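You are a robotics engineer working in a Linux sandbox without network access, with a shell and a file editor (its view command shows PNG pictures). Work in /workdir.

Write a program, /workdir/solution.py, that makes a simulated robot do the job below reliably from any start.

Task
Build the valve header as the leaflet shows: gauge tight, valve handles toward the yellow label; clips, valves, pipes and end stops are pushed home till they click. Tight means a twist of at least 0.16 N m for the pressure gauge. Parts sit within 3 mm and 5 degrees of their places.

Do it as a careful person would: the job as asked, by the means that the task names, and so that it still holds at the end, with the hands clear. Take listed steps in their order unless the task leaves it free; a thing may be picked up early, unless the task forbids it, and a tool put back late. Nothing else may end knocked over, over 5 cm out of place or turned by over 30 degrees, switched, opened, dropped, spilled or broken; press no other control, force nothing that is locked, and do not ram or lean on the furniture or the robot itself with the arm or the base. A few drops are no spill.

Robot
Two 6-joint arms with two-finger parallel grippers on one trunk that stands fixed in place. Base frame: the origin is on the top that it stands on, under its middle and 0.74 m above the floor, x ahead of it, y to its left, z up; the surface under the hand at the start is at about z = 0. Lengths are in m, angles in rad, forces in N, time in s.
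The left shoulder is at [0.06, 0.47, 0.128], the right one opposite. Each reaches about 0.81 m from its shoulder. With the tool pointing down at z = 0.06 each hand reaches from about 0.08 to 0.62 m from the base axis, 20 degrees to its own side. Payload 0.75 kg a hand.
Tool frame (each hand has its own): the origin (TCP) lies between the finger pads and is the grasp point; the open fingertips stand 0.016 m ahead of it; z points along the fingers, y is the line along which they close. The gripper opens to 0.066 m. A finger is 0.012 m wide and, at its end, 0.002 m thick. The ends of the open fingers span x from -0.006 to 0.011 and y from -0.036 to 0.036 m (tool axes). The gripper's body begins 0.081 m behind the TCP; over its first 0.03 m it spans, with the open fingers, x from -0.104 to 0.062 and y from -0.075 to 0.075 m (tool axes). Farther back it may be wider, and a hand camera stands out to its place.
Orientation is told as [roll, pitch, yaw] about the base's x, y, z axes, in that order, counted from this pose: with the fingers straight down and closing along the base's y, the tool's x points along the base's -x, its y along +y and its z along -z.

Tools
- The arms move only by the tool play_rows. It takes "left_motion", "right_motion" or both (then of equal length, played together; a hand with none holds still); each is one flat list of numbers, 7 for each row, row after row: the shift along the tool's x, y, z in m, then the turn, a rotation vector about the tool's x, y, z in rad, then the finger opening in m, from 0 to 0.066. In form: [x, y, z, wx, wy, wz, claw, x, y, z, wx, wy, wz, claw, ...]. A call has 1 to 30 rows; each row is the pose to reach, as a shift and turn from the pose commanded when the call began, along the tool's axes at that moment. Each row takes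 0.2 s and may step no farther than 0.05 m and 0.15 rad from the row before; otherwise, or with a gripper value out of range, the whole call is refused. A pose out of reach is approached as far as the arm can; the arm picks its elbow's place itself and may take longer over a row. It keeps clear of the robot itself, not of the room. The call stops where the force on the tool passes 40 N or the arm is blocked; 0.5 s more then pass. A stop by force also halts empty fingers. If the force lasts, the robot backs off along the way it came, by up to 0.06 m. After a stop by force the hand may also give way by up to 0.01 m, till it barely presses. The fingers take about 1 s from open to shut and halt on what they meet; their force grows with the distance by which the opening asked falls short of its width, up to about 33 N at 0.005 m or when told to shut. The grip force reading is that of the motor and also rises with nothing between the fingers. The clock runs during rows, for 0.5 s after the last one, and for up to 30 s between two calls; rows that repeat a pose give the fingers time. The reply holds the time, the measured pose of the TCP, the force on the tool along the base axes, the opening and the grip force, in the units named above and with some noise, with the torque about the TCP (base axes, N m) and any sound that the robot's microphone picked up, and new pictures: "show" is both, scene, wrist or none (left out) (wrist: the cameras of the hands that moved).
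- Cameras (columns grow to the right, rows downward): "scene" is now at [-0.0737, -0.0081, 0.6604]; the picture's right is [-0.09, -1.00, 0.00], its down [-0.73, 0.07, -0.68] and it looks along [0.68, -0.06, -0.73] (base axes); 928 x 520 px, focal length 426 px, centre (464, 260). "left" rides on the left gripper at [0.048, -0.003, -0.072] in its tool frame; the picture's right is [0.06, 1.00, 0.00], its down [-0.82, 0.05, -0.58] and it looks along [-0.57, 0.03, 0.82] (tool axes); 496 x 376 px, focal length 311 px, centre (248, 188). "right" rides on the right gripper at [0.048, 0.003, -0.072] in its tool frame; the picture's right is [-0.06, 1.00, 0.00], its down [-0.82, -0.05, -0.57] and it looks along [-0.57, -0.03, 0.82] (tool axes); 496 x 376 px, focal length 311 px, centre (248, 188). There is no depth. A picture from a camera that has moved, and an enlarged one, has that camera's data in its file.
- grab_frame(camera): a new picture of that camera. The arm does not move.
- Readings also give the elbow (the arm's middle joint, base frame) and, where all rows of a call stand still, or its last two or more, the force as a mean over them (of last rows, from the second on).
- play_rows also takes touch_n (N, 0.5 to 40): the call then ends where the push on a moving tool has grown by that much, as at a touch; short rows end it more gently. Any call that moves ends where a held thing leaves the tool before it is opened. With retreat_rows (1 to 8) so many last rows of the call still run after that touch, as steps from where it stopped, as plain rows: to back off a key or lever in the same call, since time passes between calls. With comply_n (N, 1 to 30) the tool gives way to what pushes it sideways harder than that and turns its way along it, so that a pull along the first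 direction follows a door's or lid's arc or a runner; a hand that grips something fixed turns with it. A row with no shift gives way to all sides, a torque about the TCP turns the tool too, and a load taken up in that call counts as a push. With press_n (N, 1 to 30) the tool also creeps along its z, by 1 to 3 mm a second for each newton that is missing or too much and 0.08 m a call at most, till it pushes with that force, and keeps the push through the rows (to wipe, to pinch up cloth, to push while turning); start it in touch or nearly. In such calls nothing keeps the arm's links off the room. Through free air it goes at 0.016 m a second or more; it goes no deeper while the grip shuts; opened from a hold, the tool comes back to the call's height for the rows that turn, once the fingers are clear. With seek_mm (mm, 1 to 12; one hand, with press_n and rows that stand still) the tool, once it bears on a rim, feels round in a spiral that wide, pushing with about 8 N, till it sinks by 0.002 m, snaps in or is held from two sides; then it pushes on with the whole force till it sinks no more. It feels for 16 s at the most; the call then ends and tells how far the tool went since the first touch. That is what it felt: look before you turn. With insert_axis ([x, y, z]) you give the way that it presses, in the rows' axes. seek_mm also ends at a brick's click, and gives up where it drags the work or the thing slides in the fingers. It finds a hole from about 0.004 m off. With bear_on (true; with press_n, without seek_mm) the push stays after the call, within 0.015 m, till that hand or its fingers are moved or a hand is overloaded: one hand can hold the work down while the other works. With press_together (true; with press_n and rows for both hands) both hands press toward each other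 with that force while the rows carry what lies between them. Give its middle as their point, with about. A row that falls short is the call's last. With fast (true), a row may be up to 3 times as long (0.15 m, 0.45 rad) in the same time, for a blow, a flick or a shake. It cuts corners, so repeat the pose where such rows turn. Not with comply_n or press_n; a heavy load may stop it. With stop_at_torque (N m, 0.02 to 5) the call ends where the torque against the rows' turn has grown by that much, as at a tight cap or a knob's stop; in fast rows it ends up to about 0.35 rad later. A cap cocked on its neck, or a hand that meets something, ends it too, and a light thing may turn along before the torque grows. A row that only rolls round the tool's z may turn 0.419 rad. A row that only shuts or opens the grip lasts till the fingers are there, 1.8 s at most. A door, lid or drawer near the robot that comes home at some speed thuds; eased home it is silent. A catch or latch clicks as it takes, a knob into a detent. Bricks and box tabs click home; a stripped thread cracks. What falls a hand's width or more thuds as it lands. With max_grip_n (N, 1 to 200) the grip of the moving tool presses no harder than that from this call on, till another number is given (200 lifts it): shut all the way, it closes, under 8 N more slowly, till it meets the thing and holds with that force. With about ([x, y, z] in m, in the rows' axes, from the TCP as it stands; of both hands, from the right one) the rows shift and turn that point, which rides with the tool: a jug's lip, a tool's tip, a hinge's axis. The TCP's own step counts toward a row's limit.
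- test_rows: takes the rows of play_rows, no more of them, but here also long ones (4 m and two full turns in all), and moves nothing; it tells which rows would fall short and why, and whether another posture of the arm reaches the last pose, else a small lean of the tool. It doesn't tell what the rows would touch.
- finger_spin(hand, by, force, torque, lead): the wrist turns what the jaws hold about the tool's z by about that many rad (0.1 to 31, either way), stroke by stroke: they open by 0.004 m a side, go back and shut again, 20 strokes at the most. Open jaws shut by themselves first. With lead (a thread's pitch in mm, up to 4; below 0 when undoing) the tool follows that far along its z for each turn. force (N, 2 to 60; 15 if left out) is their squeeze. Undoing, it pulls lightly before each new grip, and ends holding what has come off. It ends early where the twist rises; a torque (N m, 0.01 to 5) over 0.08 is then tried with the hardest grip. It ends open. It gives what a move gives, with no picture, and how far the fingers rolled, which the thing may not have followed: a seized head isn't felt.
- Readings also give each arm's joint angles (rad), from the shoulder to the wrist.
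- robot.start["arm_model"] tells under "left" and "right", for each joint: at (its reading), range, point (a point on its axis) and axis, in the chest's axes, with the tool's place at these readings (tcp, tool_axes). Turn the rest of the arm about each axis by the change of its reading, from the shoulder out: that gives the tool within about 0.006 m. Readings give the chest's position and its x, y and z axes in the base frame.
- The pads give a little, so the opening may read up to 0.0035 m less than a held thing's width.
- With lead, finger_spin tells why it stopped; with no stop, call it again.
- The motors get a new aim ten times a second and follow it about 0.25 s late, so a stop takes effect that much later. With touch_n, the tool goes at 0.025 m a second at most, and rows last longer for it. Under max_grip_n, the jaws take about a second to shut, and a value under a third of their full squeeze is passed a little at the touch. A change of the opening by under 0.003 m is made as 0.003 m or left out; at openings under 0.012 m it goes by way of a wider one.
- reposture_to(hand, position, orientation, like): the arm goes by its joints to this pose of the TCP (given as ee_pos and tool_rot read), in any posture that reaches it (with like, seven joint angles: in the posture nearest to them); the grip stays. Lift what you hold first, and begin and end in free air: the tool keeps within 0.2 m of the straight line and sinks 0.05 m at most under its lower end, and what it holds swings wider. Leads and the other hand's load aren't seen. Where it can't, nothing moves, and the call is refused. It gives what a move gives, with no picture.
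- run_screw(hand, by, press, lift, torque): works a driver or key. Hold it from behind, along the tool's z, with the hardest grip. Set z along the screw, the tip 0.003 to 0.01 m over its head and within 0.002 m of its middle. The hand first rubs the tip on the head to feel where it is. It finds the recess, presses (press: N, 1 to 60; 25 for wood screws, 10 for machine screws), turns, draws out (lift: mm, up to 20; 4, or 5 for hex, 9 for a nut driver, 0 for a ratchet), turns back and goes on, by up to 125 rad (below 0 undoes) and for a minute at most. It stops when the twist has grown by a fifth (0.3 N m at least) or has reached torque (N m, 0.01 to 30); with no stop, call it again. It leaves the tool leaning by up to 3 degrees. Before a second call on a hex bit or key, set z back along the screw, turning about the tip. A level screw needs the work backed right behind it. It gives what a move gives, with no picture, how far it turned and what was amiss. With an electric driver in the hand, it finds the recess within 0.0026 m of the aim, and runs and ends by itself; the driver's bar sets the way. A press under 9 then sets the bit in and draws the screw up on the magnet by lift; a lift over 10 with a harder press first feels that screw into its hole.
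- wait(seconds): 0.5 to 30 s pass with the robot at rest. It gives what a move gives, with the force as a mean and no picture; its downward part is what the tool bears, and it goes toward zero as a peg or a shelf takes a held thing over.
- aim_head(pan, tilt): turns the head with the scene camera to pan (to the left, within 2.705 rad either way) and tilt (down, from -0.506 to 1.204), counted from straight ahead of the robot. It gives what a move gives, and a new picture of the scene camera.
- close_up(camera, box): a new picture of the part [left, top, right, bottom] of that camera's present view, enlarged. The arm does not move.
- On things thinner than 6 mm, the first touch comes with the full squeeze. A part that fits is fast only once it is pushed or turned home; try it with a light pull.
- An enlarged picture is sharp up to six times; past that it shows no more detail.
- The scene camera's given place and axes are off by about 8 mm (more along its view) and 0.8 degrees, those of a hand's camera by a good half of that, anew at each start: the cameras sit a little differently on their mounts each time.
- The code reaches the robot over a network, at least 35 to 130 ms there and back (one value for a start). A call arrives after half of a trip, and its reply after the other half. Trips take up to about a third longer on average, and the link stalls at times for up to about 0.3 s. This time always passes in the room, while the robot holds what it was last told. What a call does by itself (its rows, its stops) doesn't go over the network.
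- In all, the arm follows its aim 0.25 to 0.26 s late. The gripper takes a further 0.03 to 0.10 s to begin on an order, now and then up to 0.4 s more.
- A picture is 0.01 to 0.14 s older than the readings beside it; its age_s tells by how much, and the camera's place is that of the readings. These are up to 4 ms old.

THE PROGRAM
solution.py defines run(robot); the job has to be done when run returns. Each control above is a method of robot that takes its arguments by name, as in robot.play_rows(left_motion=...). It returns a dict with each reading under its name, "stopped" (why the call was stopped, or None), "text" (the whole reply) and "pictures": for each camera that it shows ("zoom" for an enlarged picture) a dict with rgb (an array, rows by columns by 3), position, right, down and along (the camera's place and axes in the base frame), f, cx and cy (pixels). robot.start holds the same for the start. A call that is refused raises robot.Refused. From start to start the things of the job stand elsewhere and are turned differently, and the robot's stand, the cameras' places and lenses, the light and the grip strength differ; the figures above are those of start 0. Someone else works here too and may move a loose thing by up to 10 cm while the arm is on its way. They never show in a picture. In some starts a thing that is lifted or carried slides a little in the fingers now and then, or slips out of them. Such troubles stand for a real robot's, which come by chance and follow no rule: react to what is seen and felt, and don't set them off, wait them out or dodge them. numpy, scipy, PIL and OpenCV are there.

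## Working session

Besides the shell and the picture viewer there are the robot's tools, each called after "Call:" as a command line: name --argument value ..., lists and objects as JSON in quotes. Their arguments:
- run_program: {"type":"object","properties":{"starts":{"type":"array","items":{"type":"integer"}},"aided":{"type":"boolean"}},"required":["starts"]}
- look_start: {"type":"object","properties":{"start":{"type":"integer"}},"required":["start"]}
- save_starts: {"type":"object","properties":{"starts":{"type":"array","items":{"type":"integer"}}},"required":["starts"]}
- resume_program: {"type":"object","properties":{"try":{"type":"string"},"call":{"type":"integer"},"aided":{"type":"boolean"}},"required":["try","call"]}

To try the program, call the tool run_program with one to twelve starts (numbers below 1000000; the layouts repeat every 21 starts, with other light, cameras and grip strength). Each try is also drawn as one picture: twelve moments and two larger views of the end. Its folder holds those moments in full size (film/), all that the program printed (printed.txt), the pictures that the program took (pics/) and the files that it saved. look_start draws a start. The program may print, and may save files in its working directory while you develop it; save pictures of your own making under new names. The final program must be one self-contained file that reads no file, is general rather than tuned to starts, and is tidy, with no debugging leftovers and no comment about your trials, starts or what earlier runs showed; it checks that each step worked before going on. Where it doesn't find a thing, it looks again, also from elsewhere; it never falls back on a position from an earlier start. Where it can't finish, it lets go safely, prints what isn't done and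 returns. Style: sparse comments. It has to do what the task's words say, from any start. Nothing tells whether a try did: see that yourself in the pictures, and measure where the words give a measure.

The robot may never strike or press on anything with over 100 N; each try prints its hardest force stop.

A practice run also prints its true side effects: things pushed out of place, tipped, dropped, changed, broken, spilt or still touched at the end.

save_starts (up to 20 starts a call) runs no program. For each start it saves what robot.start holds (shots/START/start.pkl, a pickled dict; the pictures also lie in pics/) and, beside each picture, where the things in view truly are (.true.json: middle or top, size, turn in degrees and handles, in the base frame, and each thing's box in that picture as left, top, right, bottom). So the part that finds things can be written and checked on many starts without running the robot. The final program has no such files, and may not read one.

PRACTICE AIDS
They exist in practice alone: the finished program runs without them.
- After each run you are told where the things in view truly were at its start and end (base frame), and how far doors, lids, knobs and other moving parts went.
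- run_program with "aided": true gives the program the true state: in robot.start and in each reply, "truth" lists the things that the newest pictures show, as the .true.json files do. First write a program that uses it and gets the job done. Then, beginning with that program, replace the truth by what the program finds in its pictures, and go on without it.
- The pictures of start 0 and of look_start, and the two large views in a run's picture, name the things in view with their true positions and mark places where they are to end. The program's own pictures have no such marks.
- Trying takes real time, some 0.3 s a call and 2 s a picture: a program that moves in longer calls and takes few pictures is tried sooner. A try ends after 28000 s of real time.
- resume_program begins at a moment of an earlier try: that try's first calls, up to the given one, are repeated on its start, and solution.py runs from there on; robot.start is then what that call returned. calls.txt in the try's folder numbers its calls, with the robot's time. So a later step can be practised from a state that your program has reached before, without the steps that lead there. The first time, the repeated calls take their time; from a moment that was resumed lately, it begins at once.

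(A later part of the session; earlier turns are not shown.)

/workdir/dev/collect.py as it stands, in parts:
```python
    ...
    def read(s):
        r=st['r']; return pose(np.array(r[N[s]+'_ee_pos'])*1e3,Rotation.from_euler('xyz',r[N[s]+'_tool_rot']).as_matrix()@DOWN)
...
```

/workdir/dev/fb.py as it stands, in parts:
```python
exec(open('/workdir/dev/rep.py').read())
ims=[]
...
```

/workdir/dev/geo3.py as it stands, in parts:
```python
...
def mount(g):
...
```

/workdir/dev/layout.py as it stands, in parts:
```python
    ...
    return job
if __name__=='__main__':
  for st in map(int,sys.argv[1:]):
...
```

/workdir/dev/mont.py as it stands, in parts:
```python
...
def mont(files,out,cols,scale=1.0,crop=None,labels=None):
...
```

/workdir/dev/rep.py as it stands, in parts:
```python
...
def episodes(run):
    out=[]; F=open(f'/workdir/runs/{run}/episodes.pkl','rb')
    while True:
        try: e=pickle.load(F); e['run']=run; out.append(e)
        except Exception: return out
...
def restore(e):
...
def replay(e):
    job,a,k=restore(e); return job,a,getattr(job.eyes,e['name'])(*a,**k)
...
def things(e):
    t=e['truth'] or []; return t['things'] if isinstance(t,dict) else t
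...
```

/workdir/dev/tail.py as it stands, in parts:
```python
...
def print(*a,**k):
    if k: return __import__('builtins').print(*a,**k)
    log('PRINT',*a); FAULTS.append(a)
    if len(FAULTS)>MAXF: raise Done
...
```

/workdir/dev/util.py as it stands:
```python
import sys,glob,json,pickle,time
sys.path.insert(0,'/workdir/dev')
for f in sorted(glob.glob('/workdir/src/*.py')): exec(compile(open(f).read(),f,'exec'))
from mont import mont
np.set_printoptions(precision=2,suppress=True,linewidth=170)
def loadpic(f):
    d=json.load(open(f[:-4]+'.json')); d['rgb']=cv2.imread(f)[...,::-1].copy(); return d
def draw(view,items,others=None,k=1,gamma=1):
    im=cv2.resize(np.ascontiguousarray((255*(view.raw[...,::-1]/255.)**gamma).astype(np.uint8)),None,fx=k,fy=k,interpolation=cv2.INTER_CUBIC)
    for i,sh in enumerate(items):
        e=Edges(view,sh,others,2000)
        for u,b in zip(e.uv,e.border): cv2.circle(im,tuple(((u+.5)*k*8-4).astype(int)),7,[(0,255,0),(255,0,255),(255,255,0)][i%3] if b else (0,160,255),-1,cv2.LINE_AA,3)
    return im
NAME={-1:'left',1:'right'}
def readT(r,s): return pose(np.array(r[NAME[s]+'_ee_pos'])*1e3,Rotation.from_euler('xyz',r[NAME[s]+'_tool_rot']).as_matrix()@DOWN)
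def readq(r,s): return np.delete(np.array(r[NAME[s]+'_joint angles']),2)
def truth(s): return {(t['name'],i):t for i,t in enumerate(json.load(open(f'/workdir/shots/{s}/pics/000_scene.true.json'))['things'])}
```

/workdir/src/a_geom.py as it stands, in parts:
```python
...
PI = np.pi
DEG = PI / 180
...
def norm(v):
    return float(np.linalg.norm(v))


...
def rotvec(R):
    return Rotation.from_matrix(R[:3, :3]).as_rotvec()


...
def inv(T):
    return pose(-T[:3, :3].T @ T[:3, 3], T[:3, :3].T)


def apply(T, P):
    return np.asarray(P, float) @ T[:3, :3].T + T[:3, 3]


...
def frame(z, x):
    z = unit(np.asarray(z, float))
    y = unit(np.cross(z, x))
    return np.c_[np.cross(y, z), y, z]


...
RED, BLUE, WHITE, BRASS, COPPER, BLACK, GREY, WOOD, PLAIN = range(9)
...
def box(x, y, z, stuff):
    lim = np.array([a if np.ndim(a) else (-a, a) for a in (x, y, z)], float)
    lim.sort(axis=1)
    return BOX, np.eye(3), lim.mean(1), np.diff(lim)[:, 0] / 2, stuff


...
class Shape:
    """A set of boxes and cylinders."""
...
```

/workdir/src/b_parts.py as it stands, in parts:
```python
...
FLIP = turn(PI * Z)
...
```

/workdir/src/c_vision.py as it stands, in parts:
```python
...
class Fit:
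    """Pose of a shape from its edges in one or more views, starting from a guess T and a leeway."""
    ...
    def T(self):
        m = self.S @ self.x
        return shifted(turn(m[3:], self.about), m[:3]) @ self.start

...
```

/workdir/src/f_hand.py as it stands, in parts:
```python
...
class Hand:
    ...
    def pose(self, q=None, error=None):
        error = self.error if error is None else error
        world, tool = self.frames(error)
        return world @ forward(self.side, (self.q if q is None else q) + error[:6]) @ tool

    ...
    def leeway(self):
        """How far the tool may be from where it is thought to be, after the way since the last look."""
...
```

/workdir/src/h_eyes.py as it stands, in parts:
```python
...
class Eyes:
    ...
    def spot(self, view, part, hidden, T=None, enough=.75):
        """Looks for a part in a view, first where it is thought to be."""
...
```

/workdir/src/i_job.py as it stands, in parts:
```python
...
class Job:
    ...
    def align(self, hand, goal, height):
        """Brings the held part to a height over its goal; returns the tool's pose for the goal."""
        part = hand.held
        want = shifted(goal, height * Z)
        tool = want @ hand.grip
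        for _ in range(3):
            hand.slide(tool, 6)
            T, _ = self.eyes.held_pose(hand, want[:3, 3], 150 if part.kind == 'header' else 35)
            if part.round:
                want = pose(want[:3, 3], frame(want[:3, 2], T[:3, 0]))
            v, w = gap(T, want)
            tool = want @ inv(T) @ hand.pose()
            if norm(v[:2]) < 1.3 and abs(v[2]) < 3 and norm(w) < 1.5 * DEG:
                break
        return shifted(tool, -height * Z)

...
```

View /workdir/view/m.jpg

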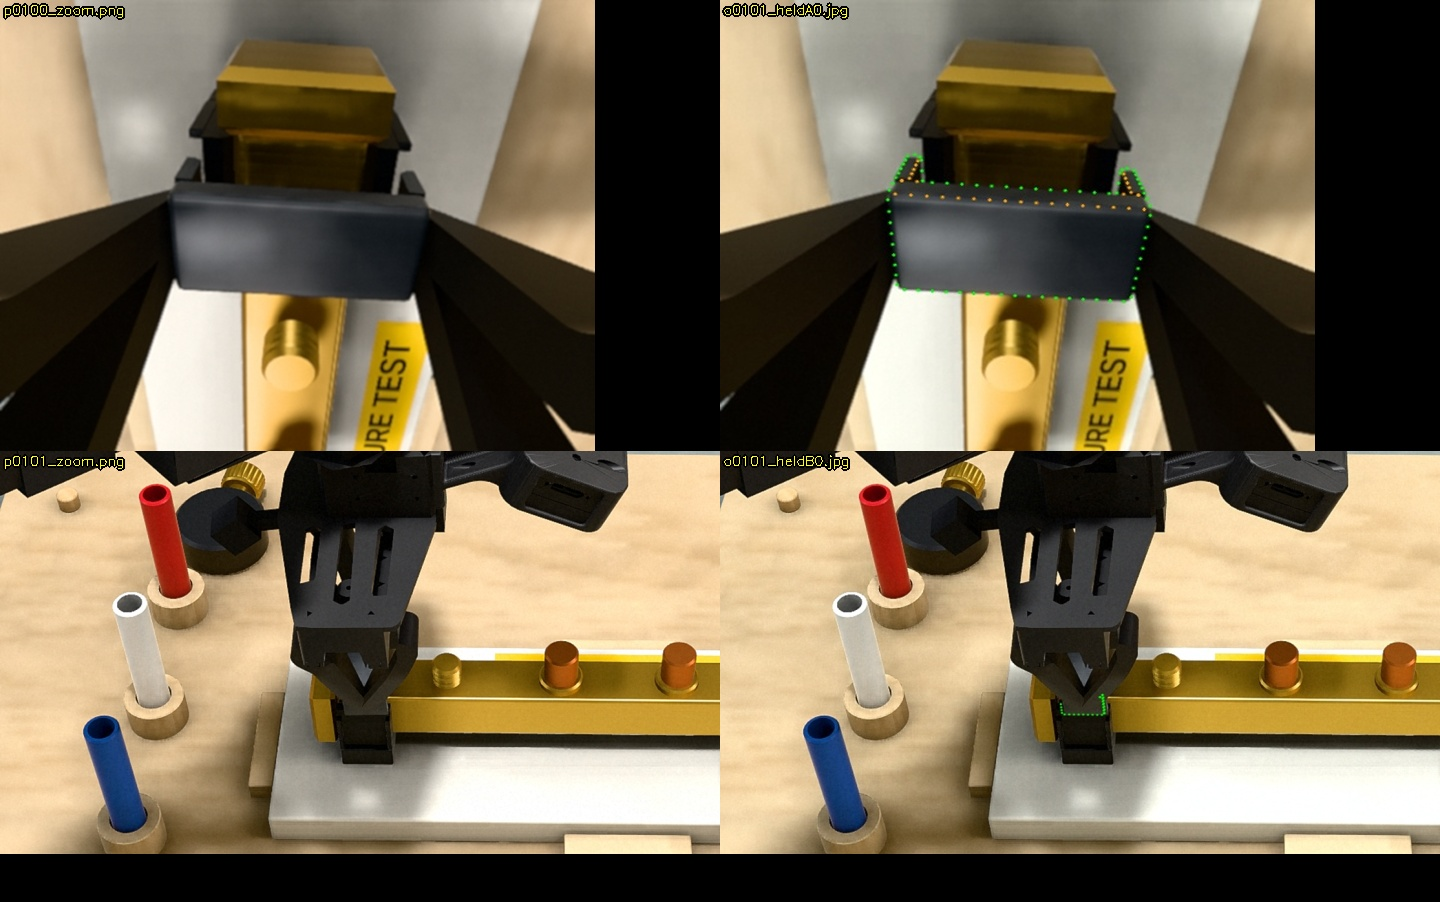

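```bash
cd /workdir; cat dev/rep.py | head -60; cat > /tmp/t1.py <<'E'
import sys; sys.path.insert(0,'/workdir/dev')
from rep import *
for run,ns in (('039_start45',(30,82,101,134,303,318,423,1074)),):
    es=list(episodes(run))
    for n in ns:
        e=[e for e in es if e['n']<=n][-1]
        th=e['truth']; th=th['things'] if isinstance(th,dict) else th
        print(n,[(t['name'],t['centre'],t['yaw'],t['tilt']) for t in th if any(k in t['name'] for k in ('mount','header','clip','board'))])
print(th[0])
E
python3 /tmp/t1.py
```

```text
exec(open('/workdir/dev/util.py').read())
import types, os
def episodes(run):
    out=[]; F=open(f'/workdir/runs/{run}/episodes.pkl','rb')
    while True:
        try: e=pickle.load(F); e['run']=run; out.append(e)
        except Exception: return out
def pic(run,d): return dict(d,rgb=cv2.imread(f'/workdir/runs/{run}/'+d['file'])[...,::-1].copy())
class Out(Exception): pass
class Player:
    Refused=KeyError
    def __init__(s,e): s.e=e; s.i=0; s.start=pickle.load(open('/workdir/shots/0/start.pkl','rb'))
    def nxt(s,key):
        if s.i>=len(s.e['pics']): raise Out
        s.i+=1; return {'pictures':{key:pic(s.e['run'],s.e['pics'][s.i-1])}}
    def grab_frame(s,camera): return s.nxt(camera)
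    def close_up(s,**k): return s.nxt('zoom')
    def aim_head(s,**k): return s.nxt('scene')
def cam(d):
    if d is None: return None
    v=object.__new__(View); vars(v).update(d); return v
def restore(e):
    L,a,k=pickle.loads(e['head']); job=Job(Player(e)); b=job.bench
    b.board,b.mount=L['board'],L['mount']; b.clutter=[Shape(arrays=c) for c in L['clutter']]
    for p,d in zip(b.parts,L['parts']): vars(p).update(d)
    for h,d in zip(job.hands,L['hands']): vars(h).update(d); h.held=h.held and b[h.held]; h.wide=cam(h.wide)
    vars(job.eyes).update(L['eyes']); job.eyes.wide=cam(job.eyes.wide)
    def dec(x):
        if x[0]=='View': v=View(pic(e['run'],x[1][0]),x[1][1]); v.T=x[2]; return v
        if x[0]=='Part': return b[x[1]]
        if x[0]=='Hand': return job.hands[x[1]=='right']
        if x[0]=='Shape': return Shape(arrays=x[1])
        if x[0]=='Pic': return pic(e['run'],x[1])
        if x[0]=='List': return [dec(y) for y in x[1]]
        return x[1]
    return job,[dec(x) for x in a],{n:dec(x) for n,x in k.items()}
def replay(e):
    job,a,k=restore(e); return job,a,getattr(job.eyes,e['name'])(*a,**k)
def ep(run,n,name=None): return [e for e in episodes(run) if e['n']==n and name in (None,e['name'])][0]
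def things(e):
    t=e['truth'] or []; return t['things'] if isinstance(t,dict) else t
def D(A,B): v,w=gap(A,B); return f'{v.round(1)}{(w/DEG).round(1)}'
class Mosaic(Player):
    """serves scene close-ups from all the scene pictures of an episode"""
    def __init__(s,e,wide=None):
        Player.__init__(s,e); s.P=sorted((pic(e['run'],d) for d in e['pics']),key=lambda p:p['f']); s.w=wide or dict(f=s.P[0]['f'],centre=np.array([s.P[0]['cx'],s.P[0]['cy']])-.5)
    def aim_head(s,**k): return {'pictures':{'scene':s.P[0]}}
    def close_up(s,camera,box):
        k=928/(box[2]-box[0]); f=s.w['f']*k; c=(s.w['centre']+.5-box[:2])*k; out=np.zeros((520,928,3),np.uint8)
        for p in s.P:
            a=f/p['f']
            if a<.7: continue
            M=np.c_[np.eye(2)*a,c-.5-a*(np.array([p['cx'],p['cy']])-.5)]
            cv2.warpAffine(p['rgb'],M,(928,520),out,cv2.INTER_CUBIC,cv2.BORDER_TRANSPARENT)
        return {'pictures':{'zoom':dict(s.P[0],rgb=out,f=f,cx=c[0],cy=c[1])}}
def tr_of(th,part,T=None):
    c=[t for t in th if part.kind in t['name'] and (part.colour or '') in t['name'] and 'mount' not in t['name'] and 'board' not in t['name']]
    T=part.T if T is None else T
    return min(c,key=lambda t:norm(np.array(t['centre'])*1e3-part.centre(T))) if c and T is not None else None
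def alltruth(st):
30 [('brass header', [0.602, -0.031, 0.039], -97.0, 0), ('saddle clip', [0.505, -0.343, 0.024], 177.0, 0), ('saddle clip', [0.552, 0.254, 0.024], 165.0, 0), ('header mount', [0.425, -0.05, 0.042], 90.0, 0), ('valve header board', [0.485, -0.05, 0.016], 90.0, 0)]
82 [('brass header', [0.425, -0.059, 0.066], 90.0, 0), ('saddle clip', [0.505, -0.343, 0.024], 177.0, 0), ('saddle clip', [0.552, 0.254, 0.024], 165.0, 0)]
101 [('brass header', [0.425, -0.059, 0.066], 90.0, 0), ('saddle clip', [0.505, -0.343, 0.024], 177.0, 0), ('saddle clip', [0.425, 0.073, 0.08], 90.0, 3), ('header mount', [0.425, -0.05, 0.042], 90.0, 0), ('valve header board', [0.485, -0.05, 0.016], 90.0, 0)]
134 [('brass header', [0.426, -0.059, 0.066], 90.0, 0), ('saddle clip', [0.505, -0.343, 0.024], 177.0, 0), ('saddle clip', [0.427, 0.072, 0.085], 90.0, 1), ('header mount', [0.426, -0.051, 0.042], 90.0, 0), ('valve header board', [0.485, -0.05, 0.016], 90.0, 0)]
303 [('brass header', [0.427, -0.06, 0.066], 90.0, 0), ('saddle clip', [0.505, -0.344, 0.024], 177.0, 0), ('saddle clip', [0.427, 0.072, 0.083], 88.0, 3), ('header mount', [0.426, -0.051, 0.042], 90.0, 0), ('valve header board', [0.486, -0.051, 0.016], 90.0, 0)]
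318 [('brass header', [0.427, -0.06, 0.066], 90.0, 0), ('saddle clip', [0.505, -0.344, 0.024], 177.0, 0), ('saddle clip', [0.427, 0.074, 0.068], 90.0, 0)]
423 [('brass header', [0.427, -0.058, 0.066], 90.0, 0), ('saddle clip', [0.427, -0.175, 0.068], -90.0, 0), ('saddle clip', [0.427, 0.075, 0.068], 90.0, 0)]
1074 [('brass header', [0.426, -0.059, 0.066], 90.0, 0), ('saddle clip', [0.426, -0.174, 0.068], -90.0, 0), ('saddle clip', [0.426, 0.076, 0.068], 90.0, 0), ('valve header board', [0.486, -0.05, 0.016], 90.0, 0), ('header mount', [0.426, -0.049, 0.042], 90.0, 0)]
{'name': 'brass header', 'centre': [0.426, -0.059, 0.066], 'size': [0.318, 0.032, 0.049], 'yaw': 90.0, 'tilt': 0, 'foot_top_z': [0.041, 0.09]}
```

```bash
cd /workdir; cat src/c_vision.py
```

```text
# ---------------------------------------------------------------- pictures

def ramp(v, lo, hi):
    return np.clip((v - lo) / (hi - lo), 0, 1)


def exposure(rgb):
    """How bright the plywood and the table top are in a picture."""
    r, g, b = rgb[::4, ::4].reshape(-1, 3).T + .005
    wood = (np.abs(g / r - .88) < .05) & (np.abs(b / r - .68) < .1) & (r > .3)
    table = (g / r > 1.05) & (g / r < 1.3) & (np.abs(b / g - 1) < .07) & (g > .3)
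    levels = np.r_[g[wood], g[table] / .92]
    return np.percentile(levels, 60) if len(levels) > .04 * len(g) else .72


def stuff_maps(rgb):
    """How much each pixel looks like each material, from 0 to 1."""
    rgb = cv2.GaussianBlur(rgb, (0, 0), .8)
    h, s, v = cv2.split(cv2.cvtColor(rgb, cv2.COLOR_RGB2HSV))
    r, g, b = cv2.split(cv2.GaussianBlur(rgb, (0, 0), 1.) + .02)
    h = np.where(h > 300, h - 360, h)
    lit, dull = ramp(v * s, .03, .09), ramp(v * s, .16, .09)
    shade = v / np.float32(exposure(rgb))
    green, cool = np.clip(np.log(g * g / r / b) / 2, .005, .06), np.log(b / r)
    return {
        RED: ramp(s, .45, .62) * ramp(h, 16, 9) * ramp(h, -40, -25) * lit,
        BLUE: ramp(s, .35, .52) * ramp(h, 195, 205) * ramp(h, 260, 245) * lit,
        WHITE: ramp(s, .25, .14) * ramp(v, .38, .65) * ramp(r / g, .92, .98),
        BRASS: np.maximum(ramp(s, .54, .7) * ramp(h, 27, 33) * (1 - dull), ramp(v, .88, .95) * ramp(h, 43, 47) * ramp(s, .25, .36)) * ramp(h, 68, 58),
        COPPER: ramp(s, .54, .7) * ramp(h, 8, 14) * ramp(h, 33, 27) * (1 - dull),
        BLACK: ramp(shade, .55, .32) * dull,
        GREY: ramp(shade + 7.5 * (green - .035) + .3 * ramp(cool, .02, -.1), .85, .62) * dull,
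    }


def sample(image, uv):
    uv = uv.astype(np.float32)
    return cv2.remap(image, uv[..., 0], uv[..., 1], cv2.INTER_LINEAR, borderMode=cv2.BORDER_REPLICATE)


def white_balance(rgb):
    """Gains that give the board's plywood its usual tint."""
    c = rgb[::3, ::3].reshape(-1, 3) + 1e-3
    g, b = c[:, 1] / c[:, 0], c[:, 2] / c[:, 0]
    wood = (c[:, 0] > 100) & (c[:, 0] < 250) & (b > .5) & (b < .86) & (g < 1.03) & (g / b > 1.15) & (g / b < 1.45)
    if wood.mean() < .02:
        return np.ones(3)
    gain = np.array([1, .88 / np.median(g[wood]), .68 / np.median(b[wood])])
    return gain / gain.min()


class View:
    """A picture with its camera; T is the camera's pose in the frame that is fitted in."""

    def __init__(self, picture, gain=1.):
        self.raw = picture['rgb']
        self.rgb = np.minimum(self.raw * (gain / 255.), 1).astype(np.float32)
        self.f = picture['f']
        self.centre = np.array([picture['cx'], picture['cy']]) - .5
        self.size = np.array(self.rgb.shape[1::-1])
        self.told = pose(np.array(picture['position']) * 1e3, frame(picture['along'], picture['right']))
        self.T = self.told
        self.stuff = stuff_maps(self.rgb)
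        self.smooth = cv2.GaussianBlur(np.sqrt(self.rgb + .02), (0, 0), .9)
        gx, gy = (cv2.Sobel(self.smooth, -1, a, 1 - a, scale=1 / 8) for a in (1, 0))
        xx, yy, xy = ((a * b).sum(-1) for a, b in ((gx, gx), (gy, gy), (gx, gy)))
        self.lines = np.dstack([xx - yy, 2 * xy]) / (xx + yy + 4e-4)[..., None]
        self.fields = {}

    @property
    def eye(self):
        return self.T[:3, 3]

    def project(self, P):
        L = (P - self.eye) @ self.T[:3, :3]
        return self.centre + self.f * L[..., :2] / np.maximum(L[..., 2:], 1)

    def depth(self, P):
        return (P - self.eye) @ self.T[:3, 2]

    def rays(self, uv):
        d = (np.asarray(uv, float) - self.centre) / self.f
        return d @ self.T[:3, :2].T + self.T[:3, 2]

    def on_level(self, uv, z):
        d = self.rays(uv)
        return self.eye + d * (z - self.eye[2]) / d[..., 2:]

    def inside(self, uv, margin=3):
        return ((uv > margin) & (uv < self.size - 1 - margin)).all(-1)

    def paint(self, shape, scale):
        """The pixels that a shape covers, in the picture shrunk by scale."""
        mask = np.zeros(np.round(self.size[::-1] / scale).astype(int), np.uint8)
        for P in shape.hulls():
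            if self.depth(P).min() > 5:
                uv = np.clip((self.project(P) + .5) / scale - .5, -1e4, 1e4)
                cv2.fillConvexPoly(mask, cv2.convexHull(np.round(uv * 4).astype(np.int32)), 1, shift=2)
        return mask

    def field(self, stuff, blur, uv):
        """Slope of a material's map, or doubled edge direction, about 1 on a clean edge."""
        k = 1 if blur < 3 else 2 if blur < 6 else 4
        if (stuff, blur) not in self.fields:
            m = self.lines if stuff is None else self.stuff[stuff]
            m = cv2.GaussianBlur(cv2.resize(m, None, fx=1 / k, fy=1 / k, interpolation=cv2.INTER_AREA), (0, 0), blur / k)
            if stuff is not None:
                m = np.dstack([cv2.Sobel(m, -1, a, 1 - a) for a in (1, 0)])
            self.fields[stuff, blur] = m * np.float32(.5 + blur / 2 if stuff is None else (blur + .3) * 2.5 / 8 / k)
        return sample(self.fields[stuff, blur], (uv + .5) / k - .5)


class Edges:
    """The visible edge points of a shape in a view, with the material on either side."""

    def __init__(self, view, shape, others=None, most=500):
        self.view = view
        k, u, d = shape.outline(view.eye)
        P = shape.points(k, u)
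        keep = np.flatnonzero(view.inside(view.project(P)) & (view.depth(P) > 15))
        keep = keep[shape.cast(view.eye, P[keep], .08)[1] > 1 - .4 / view.depth(P[keep])]
        if len(keep) > 1.5 * most:
            keep = keep[np.linspace(0, len(keep) - 1, int(1.5 * most)).astype(int)]
        k, u, d, P = k[keep], u[keep], d[keep], P[keep]
        uv, z = view.project(P), view.depth(P)
        t = view.project(P + .1 * np.einsum('nij,nj->ni', shape.R[k], d)) - uv
        n = unit(np.c_[-t[:, 1], t[:, 0]])
        good = np.linalg.norm(t, axis=1) * z / view.f > .02
        whole = shape + others
        sides = []
        for s in (-1, 1):
            first, far = whole.cast(view.eye, view.eye + view.rays(uv + 2 * s * n) * z[:, None])
            sides.append(np.where(np.isfinite(far), whole.stuff[first], -1))
            good &= ~((first >= len(shape.kind)) & (far < 1 - 6 / z))
        self.k, self.u, self.P, self.uv, self.z, self.n = (a[good] for a in (k, u, P, uv, z, n))
        self.behind, self.ahead = sides[0][good], sides[1][good]
        self.border = self.behind != self.ahead
        self.count = len(self.P)

    def slope(self, about):
        """Pixel shift of each point for a shift and a turn of the shape about a point."""
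        R = self.view.T[:3, :3]
        xy = (self.uv - self.view.centre) / self.view.f
        J = (R.T[None, :2] - xy[..., None] * R[:, 2]) * (self.view.f / self.z)[:, None, None]
        return np.concatenate([J, np.cross((self.P - about)[:, None], J)], -1)

    def support(self, uv, blur, pick=slice(None)):
        """How well the picture shows these edges at the places uv (points by tries by 2)."""
        n, behind, ahead = self.n[pick], self.behind[pick], self.ahead[pick]
        n = n.astype(np.float32)[:, None]
        e = self.view.field(None, blur, uv)
        plain = e[..., 0] * (n[..., 0] ** 2 - n[..., 1] ** 2) + e[..., 1] * 2 * n[..., 0] * n[..., 1]
        out = .4 * np.clip(plain, -.3, 1)
        signed, count = np.zeros_like(out), np.zeros((len(out), 1), np.float32)
        for stuff in self.view.stuff:
            sign = (ahead == stuff).astype(np.float32) - (behind == stuff)
            i = np.flatnonzero(sign)
            if len(i):
                g = self.view.field(stuff, blur, uv[i])
                signed[i] += sign[i, None] * (g[..., 0] * n[i, :, 0] + g[..., 1] * n[i, :, 1])
                count[i] += 1
        return out + .6 * np.clip(signed / np.sqrt(np.maximum(count, 1)), -.5, 1)

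    def measure(self, reach):
        """Offset along the normal to the likeliest edge near each point, and its weight."""
        steps = np.arange(-np.ceil(reach) - 1, np.ceil(reach) + 1.1, .5)
        uv = self.uv[:, None] + steps[:, None] * self.n[:, None]
        colour = sample(self.view.smooth, uv)
        g = np.linalg.norm(colour[:, 2:] - colour[:, :-2], axis=-1)
        fit = np.maximum(self.support(uv[:, 2:-2], 1.5), 0)
        mid = g[:, 1:-1]
        merit = fit * mid / (mid + .02) * ((mid >= g[:, 2:]) & (mid >= g[:, :-2]))
        i = (merit * np.exp(-(steps[2:-2] / reach) ** 2)).argmax(1)
        j = np.arange(self.count)
        a, b, c = g[j, i], g[j, i + 1], g[j, i + 2]
        return steps[i + 2] + .25 * np.clip((c - a) / (2 * b - a - c + 1e-9), -1, 1), merit[j, i]


def leeway(shift, spin, axes=np.eye(3)):
    """Six columns that span the likely shifts (mm) and turns (degrees) along the given axes."""
    S = np.zeros((6, 6))
    S[:3, :3] = axes[:3, :3] * shift
    S[3:, 3:] = axes[:3, :3] * spin * DEG
    return S


def moved_cov(cov, by):
    """A covariance of shift and turn, told for a point that lies by so much from the present one."""
    A = np.eye(6)
    A[:3, 3:] = np.cross(np.eye(3), by).T
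    return A @ cov @ A.T


class Fit:
    """Pose of a shape from its edges in one or more views, starting from a guess T and a leeway."""

    def __init__(self, views, shape, T, S, others=None, about=(0, 0, 0), search=True, tries=500):
        self.views, self.shape, self.others, self.S = views, shape, others, S
        self.start, self.about = T, apply(T, about)
        self.x = np.zeros(6)
        self.score, self.count, self.matched, self.cov = 0., 0, 0., S @ S.T
        if search:
            self.search(tries)
        self.refine((5, 3, 2, 1.5) if search else (7, 4, 2.5, 1.5))

    @property
    def T(self):
        m = self.S @ self.x
        return shifted(turn(m[3:], self.about), m[:3]) @ self.start

    def edges(self, most=500):
        shape = self.shape.at(self.T)
        found = [Edges(v, shape, self.others, most) for v in self.views]
        pivot = self.about + (self.S @ self.x)[:3]
        return [(e, e.slope(pivot) @ self.S) for e in found if e.count]

    def search(self, tries):
        swarm, shrink = None, 1.
        for blur in (12, 6, 6, 3, 3, 1.5):
            seen = self.edges(130)
            if not seen:
                return
            J = np.concatenate([j for _, j in seen])
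            size = np.sqrt((J ** 2).sum(1).mean(0)) + 1e-6
            if swarm is None:
                if blur > 3 and size.max() < 1.2 * blur:
                    continue
                swarm = RNG.normal(size=(3 * tries, 6))
            else:
                jitter = RNG.normal(size=(tries, 6)) * np.minimum(.7 * blur / size, shrink)
                jitter[:len(swarm)] = 0
                swarm = np.resize(swarm, (tries, 6)) + jitter
            shrink *= .7
            score = 0
            for e, j in seen:
                uv = e.uv[:, None] + (j @ (swarm - self.x).T).transpose(0, 2, 1)
                score = score + e.support(uv, blur).sum(0)
            score = score / len(J) - .004 * (swarm ** 2).sum(1)
            swarm = swarm[np.argsort(-score)[:tries // 12]]
            self.x = swarm[0].copy()

    def refine(self, reaches):
        for reach in reaches:
            seen = self.edges()
            if not seen:
                self.score, self.count, self.matched = 0., 0, 0.
                return
            J = np.concatenate([np.einsum('ni,nij->nj', e.n, j) for e, j in seen])
            off, merit = (np.concatenate(a) for a in zip(*(e.measure(reach) for e, _ in seen)))
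            step = np.zeros(6)
            for _ in range(5):
                miss = off - J @ step
                w = merit / (1 + (miss / (reach / 2.5)) ** 2) ** 2 * min(1, 150 / len(J))
                H = J.T @ (w[:, None] * J) + np.eye(6)
                step = np.linalg.solve(H, J.T @ (w * off) - self.x)
            self.x = self.x + step
        hit = merit * np.exp(-(miss / 1.5) ** 2)
        border = np.concatenate([e.border for e, _ in seen])
        self.count = int(border.sum())
        self.score = float(hit.sum() / (self.count + .4 * (len(J) - self.count) + 10))
        self.matched = float(((hit > .12) & border).sum() / (self.count + 5))
        self.cov = self.S @ np.linalg.inv(H) @ self.S.T
```

```bash
cd /workdir; cat dev/util.py; sed -n 60,80p dev/rep.py; grep -n "def finger_shape" -A32 src/d_arm.py
```

```text
import sys,glob,json,pickle,time
sys.path.insert(0,'/workdir/dev')
for f in sorted(glob.glob('/workdir/src/*.py')): exec(compile(open(f).read(),f,'exec'))
from mont import mont
np.set_printoptions(precision=2,suppress=True,linewidth=170)
def loadpic(f):
    d=json.load(open(f[:-4]+'.json')); d['rgb']=cv2.imread(f)[...,::-1].copy(); return d
def draw(view,items,others=None,k=1,gamma=1):
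    im=cv2.resize(np.ascontiguousarray((255*(view.raw[...,::-1]/255.)**gamma).astype(np.uint8)),None,fx=k,fy=k,interpolation=cv2.INTER_CUBIC)
    for i,sh in enumerate(items):
        e=Edges(view,sh,others,2000)
        for u,b in zip(e.uv,e.border): cv2.circle(im,tuple(((u+.5)*k*8-4).astype(int)),7,[(0,255,0),(255,0,255),(255,255,0)][i%3] if b else (0,160,255),-1,cv2.LINE_AA,3)
    return im
NAME={-1:'left',1:'right'}
def readT(r,s): return pose(np.array(r[NAME[s]+'_ee_pos'])*1e3,Rotation.from_euler('xyz',r[NAME[s]+'_tool_rot']).as_matrix()@DOWN)
def readq(r,s): return np.delete(np.array(r[NAME[s]+'_joint angles']),2)
def truth(s): return {(t['name'],i):t for i,t in enumerate(json.load(open(f'/workdir/shots/{s}/pics/000_scene.true.json'))['things'])}
def alltruth(st):
    out={}
    for k in (st%21,st%21+21):
        if k<40:
            for c in ('scene','left','right'):
                for t in json.load(open(f'/workdir/shots/{k}/pics/000_{c}.true.json'))['things']:
                    out[t['name'],round(t['centre'][0],2) if 'clip' in t['name'] else 0,round(t['centre'][1],1) if 'clip' in t['name'] else 0]=t
    return list(out.values())
74:def finger_shape(opening, filled=True):
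75-    s = []
76-    for a in (-1, 1):
77-        y = a * opening / 2
78-        s += [box((-1.9, 7.8), (y, y + 1.37 * a), (12, 15), BLACK),
79-              slab([-1.9, y, 15], [-21.2, y + 5.4 * a, -38.5], X, 6, (0, -1.2 * a), BLACK),
80-              slab([7.8, y + 1.37 * a, 15], [16.4, y + 21.2 * a, -28.5], -X, 6, (0, -1.2 * a), BLACK)]
81-        if filled:
82-            for b in (6, 14, 24, 36, 50, 66):
83-                span = (y + a * (.1 * b + 1), y + a * min(1 + .45 * b, 25))
84-                s.append(box((max(-1 - .36 * b, -25), 7 + .25 * b), span, (15 - b, 7 - 1.15 * b), BLACK))
85-    return Shape(s)
86-
87-
88-GRIPPER = Shape([box(20, 75, (-101, -81), BLACK), box((-40, 25), 22, (-135, -101), BLACK), box((44, 60), 8, (-88, -73), BLACK),
89-                 box((-115, -40), 21, (-130, -90), BLACK), box(25, 30, (-210, -135), BLACK)])
90-
91-
92-def hand_balls():
93-    """Balls that fill the hand: place in the tool's axes, share of the opening along y, radius."""
94-    out = []
95-    for s, b in itertools.product((-1, 1), (1, 5, 10, 16, 23, 31, 41, 53, 67, 82)):
96-        inner, outer = .08 * b, min(1.6 + .45 * b, 26)
97-        r = (outer - inner) / 2
98-        for x in np.linspace(max(-2 - .36 * b, -27) + .8 * r, min(8 + .25 * b, 27) - .8 * r, 3):
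99-            out.append((x, s * (inner + r), 15.5 - b, s / 2, r))
100-    out += [(x, y, -91, 0, 15) for x in (-11, 11) for y in np.linspace(-66, 66, 7)]
101-    out += [(x, 0, z, 0, r) for x, z, r in ((52, -79, 13), (36, -88, 11), (5, -116, 28), (-25, -116, 28), (-60, -112, 24),
102-                                            (-93, -108, 30), (0, -148, 34), (0, -175, 36), (0, -200, 44))]
103-    return np.array(out)
104-
105-
106-HAND = hand_balls()
```

```bash
cd /workdir; cat > dev/hp.py <<'E'
import sys; sys.path.insert(0,'/workdir/dev')
exec(open('/workdir/dev/rep.py').read())
CEN={'clip':(0,0,9.4),'valve':(6.5,0,31),'pipe':(0,0,42.5),'stop':(0,0,11.2),'gauge':(.85,0,35),'header':(0,-9,8.5)}
def cases(runs,kinds):
    for run in runs:
        known={}
        for e in episodes(run):
            for t in things(e):
                if 'clip' not in t['name']: known[t['name']]=t
            if e['name']!='held_pose': continue
            L=pickle.loads(e['head'])[0]; held=[h['held'] for h in L['hands'] if h['held']][0]
            if held.split()[-1] in kinds: yield e,dict(known)
def err(e,known,job,part,T,spot):
    C=lambda t:np.array(t['centre'])*1e3
    mine=[t for t in things(e) if part.kind in t['name'] and (part.colour or '') in t['name'] and 'mount' not in t['name'] and 'board' not in t['name']]
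    if not mine: return None
    t=min(mine,key=lambda t:norm(C(t)-apply(T,CEN[part.kind])))
    b=job.bench
    if part.kind in('clip','header'): ref=C(known['header mount'])-apply(b.mount,[0,0,27.75]); 
    elif part.kind in('gauge','valve'): ref=C(known['brass header'])-apply(b['header'].T,CEN['header'])
    else:
        k={'pipe':'valve','stop':'pipe'}[part.kind]; r=[v for n,v in known.items() if k in n and part.colour in n][0]
        ref=C(r)-apply(b[part.colour+' '+k].T,CEN[k])
    if part.kind=='clip':
        a=np.arctan2(b.mount[1,0],b.mount[0,0])-(known['header mount']['yaw']-90+90)%180*DEG+PI/2; ref[0]+=a*(spot[1]-b.mount[1,3])
    return apply(T,CEN[part.kind])+ref-C(t), np.arccos(min(abs(T[2,2]),1))/DEG, t['tilt']
if __name__=='__main__':
    runs=sorted(os.path.basename(d) for p in sys.argv[2:] for d in glob.glob('/workdir/runs/'+p+'*'))
    out=[]; seen={}
    for e,known in cases(runs,sys.argv[1].split(',')):
        key=(e['run'],e['n']//40); seen[key]=seen.get(key,0)+1
        if seen[key]>int(os.environ.get('M',1)): continue
        try: job,a,(T,sc)=replay(e)
        except Out: continue
        r=err(e,known,job,a[0].held,T,a[1])
        if r is None: continue
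        out.append(r[0]); 
        if os.environ.get('V'): print(e['run'],e['n'],a[0].held.name,a[0].name,r[0].round(1),'tilt %.1f true %d'%r[1:],'cam',(a[0].pose()@a[0].lens)[:3,2].round(1))
    out=np.array(out); print(len(out),'mean',out.mean(0),'rms',np.sqrt((out**2).mean(0)),'>1.5:',(np.linalg.norm(out[:,:2],axis=1)>1.5).sum())
E
time V=1 python3 dev/hp.py clip 037 039
```

```text
037_start49 96 first clip left [-0.1 -0.7 -1. ] tilt 0.9 true 2 cam [-0.   0.5 -0.9]
037_start49 133 second clip right [-0.9 -4.1 -2.4] tilt 6.9 true 1 cam [0.1 1.  0. ]
037_start49 162 second clip right [-1.9 -1.4 -1.1] tilt 0.3 true 6 cam [0.2 1.  0.1]
037_start51 84 first clip left [ 0.8 -0.  -0.4] tilt 0.1 true 3 cam [-0.   0.6 -0.8]
037_start51 129 second clip right [-0.1  1.  -0. ] tilt 0.9 true 5 cam [-0.  1. -0.]
037_start60 80 first clip left [-0.1  0.1 -0.1] tilt 0.4 true 3 cam [-0.   0.5 -0.9]
039_start44 99 first clip left [-0.3 -0.4 -0.7] tilt 0.9 true 4 cam [-0.   0.2 -1. ]
039_start44 145 second clip right [-0.2  0.3 -0.5] tilt 0.5 true 1 cam [-0.  -0.2 -1. ]
039_start45 98 first clip left [0.2 1.8 0.2] tilt 1.5 true 4 cam [ 0.  -0.6 -0.8]
039_start45 127 first clip left [-0.5  0.6  0.2] tilt 0.3 true 2 cam [ 0.1 -0.6 -0.8]
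039_start45 162 first clip left [-1.   0.1 -0.3] tilt 0.6 true 3 cam [-0.  -0.7 -0.7]
039_start45 226 first clip left [-0.6  1.  -0.1] tilt 0.4 true 3 cam [ 0.  -0.7 -0.7]
039_start45 246 first clip left [-1.2  0.8 -0.3] tilt 0.4 true 4 cam [-0.  -0.8 -0.7]
039_start45 281 first clip left [-1.4  1.1  0.3] tilt 0.2 true 3 cam [ 0.  -0.7 -0.7]
039_start45 334 second clip right [ 0.4 -0.9  0.5] tilt 0.2 true 2 cam [ 0.1  0.6 -0.8]
039_start45 360 second clip right [ 1.  -1.2  0.1] tilt 0.4 true 1 cam [ 0.   0.6 -0.8]
039_start45 408 second clip right [0.1 0.3 0.6] tilt 0.5 true 2 cam [ 0.   0.6 -0.8]
039_start46 131 first clip right [0.  1.1 0.2] tilt 8.6 true 8 cam [-0.1 -0.3 -0.9]
039_start46 182 second clip left [ 0.2  0.7 -0.3] tilt 0.5 true 3 cam [ 0.  -0.6 -0.8]
039_start46 205 second clip left [-0.7 -0.1 -0.2] tilt 0.6 true 2 cam [ 0.  -0.7 -0.8]
039_start46 240 second clip left [-0.7  0.4  0. ] tilt 0.7 true 2 cam [ 0.  -0.6 -0.8]
039_start46 304 second clip left [-1.2  0.3 -0.2] tilt 0.3 true 3 cam [ 0.  -0.6 -0.8]
039_start46 320 second clip left [-0.7  0.9 -0.4] tilt 0.1 true 3 cam [ 0.1 -0.7 -0.8]
039_start46 371 second clip left [-1.6  1.1  0.2] tilt 0.3 true 3 cam [ 0.  -0.6 -0.8]
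039_start46 400 second clip left [-1.6  0.7 -0.2] tilt 0.6 true 3 cam [ 0.  -0.7 -0.7]
039_start46 445 second clip left [-0.9  1.3 -0.4] tilt 0.6 true 3 cam [ 0.1 -0.7 -0.8]
039_start46 493 second clip left [-0.3  1.4 -0.6] tilt 0.6 true 3 cam [ 0.  -0.6 -0.8]
039_start46 548 second clip left [ 1.4  1.1 -1.1] tilt 0.1 true 3 cam [ 0.  -0.6 -0.8]
039_start46 561 second clip left [ 0.6 -0.2 -0.6] tilt 1.1 true 3 cam [ 0.  -0.6 -0.8]
039_start46 612 second clip left [ 0.7  0.7 -0.6] tilt 0.4 true 3 cam [ 0.  -0.6 -0.8]
039_start46 664 second clip left [-0.3  0.9 -0.8] tilt 0.8 true 3 cam [ 0.  -0.6 -0.8]
039_start46 680 second clip left [-0.4  0.4 -0.3] tilt 0.6 true 3 cam [ 0.  -0.6 -0.8]
039_start47 78 first clip right [-1.1 -0.5 -0.2] tilt 0.4 true 1 cam [ 0.   0.7 -0.7]
039_start47 88 first clip right [-0.1 -0.7 -0.4] tilt 1.3 true 1 cam [ 0.   0.7 -0.7]
039_start47 142 first clip right [-1.1 -1.9 -2.6] tilt 0.3 true 10 cam [-0.  -0.3 -1. ]
039_start47 235 first clip left [0.7 0.1 0.2] tilt 0.9 true 2 cam [-0.   0.6 -0.8]
039_start47 241 first clip left [ 0.6 -0.1 -0.1] tilt 0.5 true 3 cam [ 0.   0.6 -0.8]
039_start48 96 first clip left [-0.4  1.3 -0.3] tilt 3.1 true 5 cam [ 0.  -0.8 -0.6]
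039_start48 125 first clip left [-0.7 -0.  -0.5] tilt 0.9 true 2 cam [ 0.  -0.8 -0.7]
039_start48 170 second clip right [ 0.  -0.8  0.2] tilt 0.4 true 2 cam [ 0.   0.6 -0.8]
039_start50 101 first clip left [ 0.8 -0.8 -0.3] tilt 0.9 true 3 cam [-0.   0.6 -0.8]
039_start50 139 second clip right [-0.1 -2.  -0.3] tilt 0.2 true 10 cam [-0.  -0.2 -1. ]
039_start50 165 second clip right [-0.4 -0.8 -0.3] tilt 0.7 true 2 cam [-0.  -0.5 -0.9]
039_start52 175 first clip left [  60.8 -388.8  -10.5] tilt 0.2 true 0 cam [ 0.  -0.5 -0.8]
44 mean [ 1.09 -8.77 -0.57] rms [ 9.2  58.62  1.73] >1.5: 12
real	0m15.567s
user	0m13.970s
sys	0m1.037s
```

```bash
cd /workdir; cat > /tmp/t2.py <<'E'
exec(open('/workdir/dev/rep.py').read())
ims=[];lab=[]
for run in ['039_start45','039_start51','039_start47','039_start50','039_start48','039_start44']:
    seen=set()
    for e in episodes(run):
        if e['name']=='spot':
            job,a,k=restore(e)
            if a[1].kind!='clip' or a[4]>.5: continue
            key=(a[1].name,tuple(np.round(a[3][:3,2])),e['n']//60)
            if key in seen: continue
            seen.add(key)
            sc,T=job.eyes.spot(*a)
            im=a[0].raw[...,::-1]; im=(255*(im/255.)**.55).astype(np.uint8)
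            ims.append(np.ascontiguousarray(im)); lab.append(f"{run} {e['n']} {sc:.2f}")
print(len(ims))
mont(ims[:16],'/workdir/view/m.jpg',4,.8,labels=lab)
E
python3 /tmp/t2.py
```

```text
16
```

View /workdir/view/m.jpg

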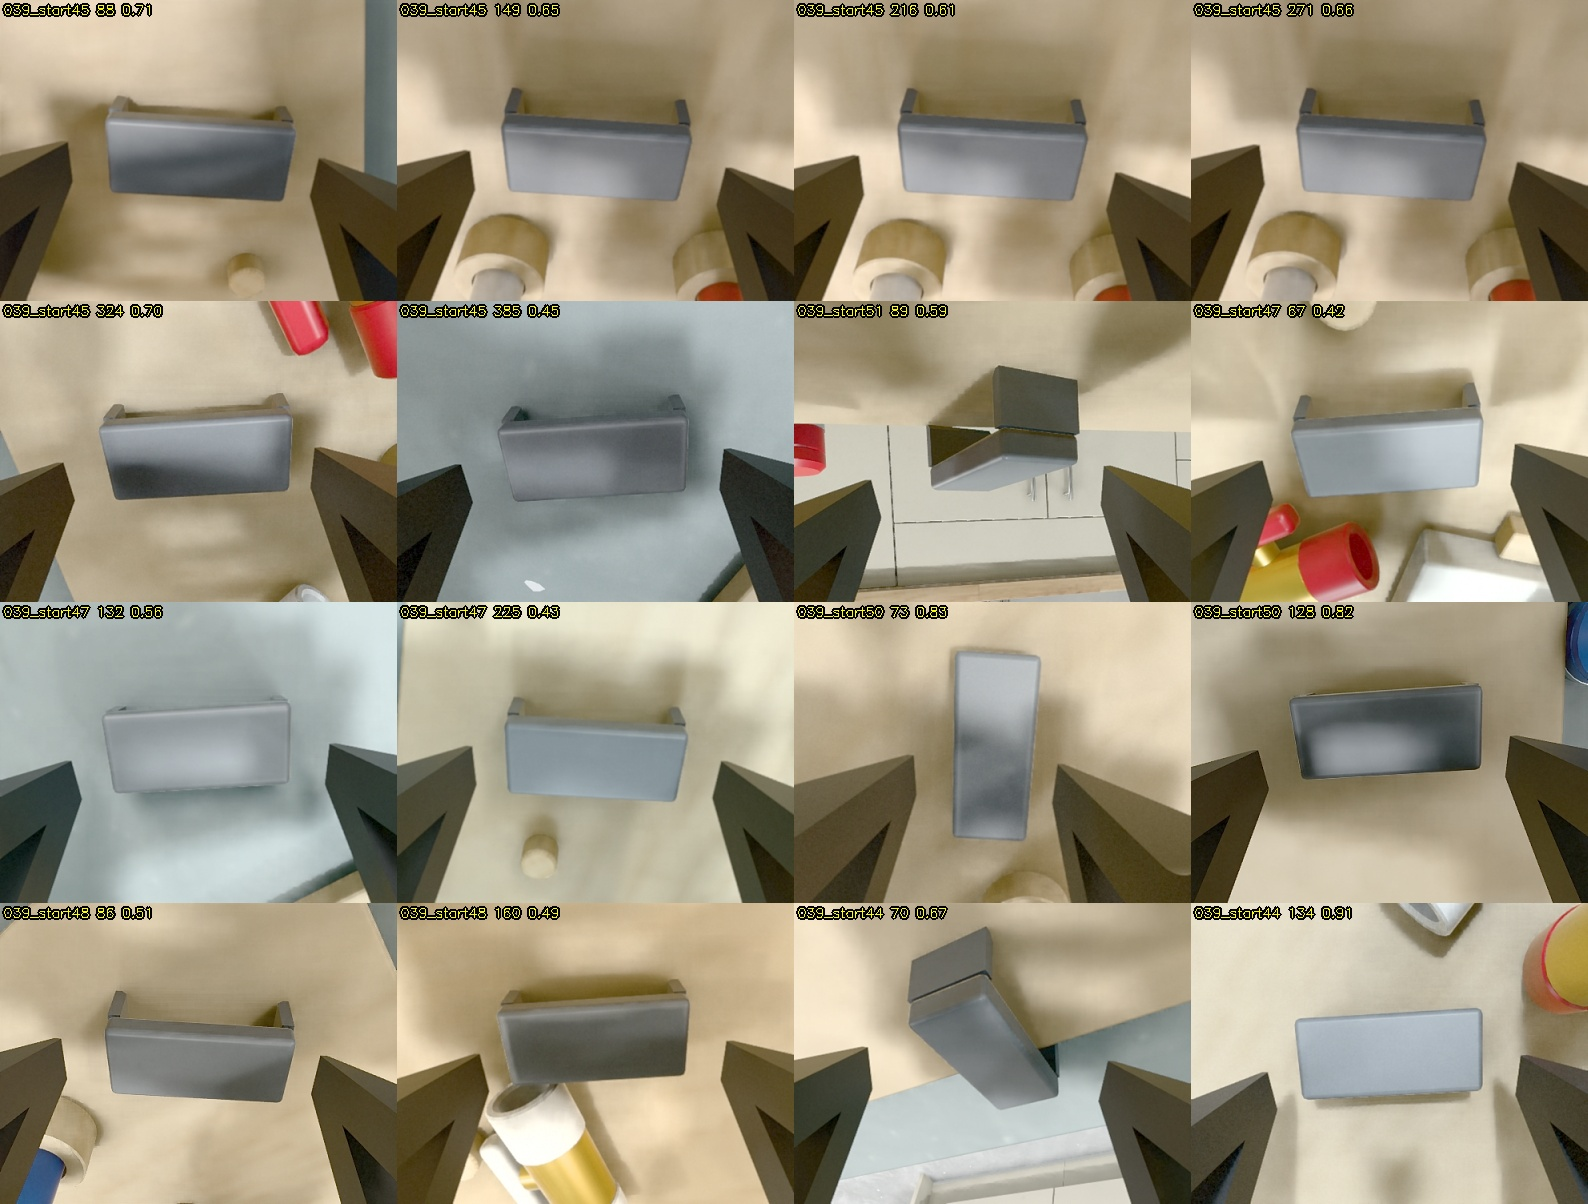

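```bash
cd /workdir; cat > /tmp/t3.py <<'E'
exec(open('/workdir/dev/rep.py').read())
V=[]
for run in ['039_start45','039_start46','039_start51','039_start47','039_start50','039_start48','039_start44','037_start49','037_start60']:
    seen=set(); es=episodes(run)
    for i,e in enumerate(es):
        if e['name']=='spot':
            job,a,k=restore(e)
            if a[1].kind!='clip' or a[4]>.5 or a[3][2,2]<.99: continue
            key=(a[1].name,e['n']//150)
            if key in seen: continue
            seen.add(key)
            sc,T=job.eyes.spot(*a)
            T=pose(T[:3,3],frame(Z,T[:3,0]))
            c=a[0].T[:3,2]
            if abs(c@T[:3,0])>.3: continue
            if c@T[:3,1]<0: T=T@FLIP
            V.append((a[0],T,a[2],run,e['n']))
print(len(V),[t['size'] for t in things(e) if 'clip' in t['name']])
def model(wb=9.8,wl=9.8,h=18.8,c=0,lo=13,xo=22.5,xi=20.1):
    s=[box((xi*a,xo*a),wl,(0,lo),GREY) for a in (-1,1)]
    if c: s+=[box(xo,wb,(lo,h-c),GREY),box(xo-c,wb-c,(h-c-.5,h),GREY)]
    else: s+=[box(xo,wb,(lo,h),GREY)]
    return Shape(s)
def ev(verbose=False,**k):
    sh=model(**k); out=[]
    for v,T,hid,run,n in V:
        f=Fit([v],sh,T,leeway([2.5,2.5,2.5],[7,2.5,2.5],T),hid,(0,0,12),tries=200)
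        out.append((f.score,*(inv(T)@f.T)[:3,3],*(rotvec(inv(T)@f.T)/DEG),np.arcsin(v.T[:3,2]@T[:3,1])/DEG))
        if verbose: print(run,n,np.array(out[-1]))
    out=np.array(out); print(k,'score %.3f'%out[:,0].mean(),'shift',out[:,1:4].mean(0),'tilt %.1f sd %.1f'%(out[:,4].mean(),out[:,4].std()),flush=True)
ev(True)
ev(c=.5);ev(c=1);ev(wb=10,wl=10,c=.7);ev(wl=9.5);ev(h=18);ev(h=19.5);ev(wb=9.5);ev(lo=12.5)
pickle.dump([(v.src if hasattr(v,'src') else 0) for v,*_ in V],open('/tmp/x.pkl','wb'))
E
python3 /tmp/t3.py
```

```text
19 [[0.02, 0.046, 0.019], [0.02, 0.046, 0.019]]
039_start45 88 [ 0.35  0.01 -0.04 -0.   -1.76  0.16 -0.04 33.69]
039_start45 216 [ 0.32  0.01 -0.24 -0.23 -3.54  0.11  0.29 46.01]
039_start45 324 [ 0.35  0.04 -1.1   0.2  -5.55 -0.56 -0.37 34.16]
039_start46 121 [ 0.48  0.37  3.38 -2.4   9.21 -0.22 -0.3  23.88]
039_start46 172 [ 0.36 -0.97  0.33 -2.92 -5.46  0.41  0.48 35.15]
039_start46 361 [ 0.22 -0.24 -0.47 -0.61 -3.63 -0.16 -0.4  35.05]
039_start46 483 [ 0.28 -0.13 -0.34 -0.08 -2.67 -0.04  0.1  34.46]
039_start46 602 [ 0.26 -0.11 -0.29 -0.   -2.3   0.45  0.22 35.  ]
039_start47 67 [ 0.3   0.13  0.14 -0.33 -0.98  0.   -0.32 45.74]
039_start47 225 [ 0.27 -0.91  1.15 -3.21 -2.79  0.14  0.24 35.33]
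039_start50 128 [ 0.53 -0.05  0.11  0.39  3.24 -0.45 -0.84 23.76]
039_start48 86 [ 0.28 -0.24  1.59 -1.59 -0.57 -0.29  0.57 44.54]
039_start48 160 [ 0.28 -0.1   0.01 -0.49 -2.83  0.13 -0.13 34.82]
039_start44 88 [ 0.05 -0.44  0.32 -1.29  0.74 -0.07  0.02 12.41]
039_start44 134 [ 0.56  0.26 -1.29 -0.04 -3.67 -1.03  0.05 13.31]
037_start49 86 [ 0.32 -0.29  0.27 -3.87 -3.02 -0.64 -0.11 24.58]
037_start49 122 [ 0.26  1.62  5.78 -0.94  1.97  0.57 -0.85 86.41]
037_start60 70 [ 0.26  0.16 -0.19 -1.45 -2.41  0.09  0.53 24.37]
037_start60 99 [ 0.34  0.17 -2.22  0.42 -1.79 -0.51 -0.22 25.89]
{} score 0.319 shift [-0.04  0.36 -0.97] tilt -1.5 sd 3.3
{'c': 0.5} score 0.342 shift [-0.06  0.08 -0.06] tilt -0.1 sd 3.7
{'c': 1} score 0.327 shift [-0.19 -0.02 -0.04] tilt 0.3 sd 3.5
{'wb': 10, 'wl': 10, 'c': 0.7} score 0.326 shift [-0.07 -0.01 -0.53] tilt -1.0 sd 3.6
{'wl': 9.5} score 0.332 shift [-0.01  0.79 -1.41] tilt -0.7 sd 4.8
{'h': 18} score 0.321 shift [-0.04  0.46 -0.27] tilt -0.7 sd 3.3
{'h': 19.5} score 0.331 shift [-0.2   0.59 -1.77] tilt -0.6 sd 5.1
{'wb': 9.5} score 0.330 shift [-0.13  0.78 -0.8 ] tilt 0.7 sd 4.7
{'lo': 12.5} score 0.326 shift [-0.08  1.1  -1.33] tilt 0.3 sd 4.9
```

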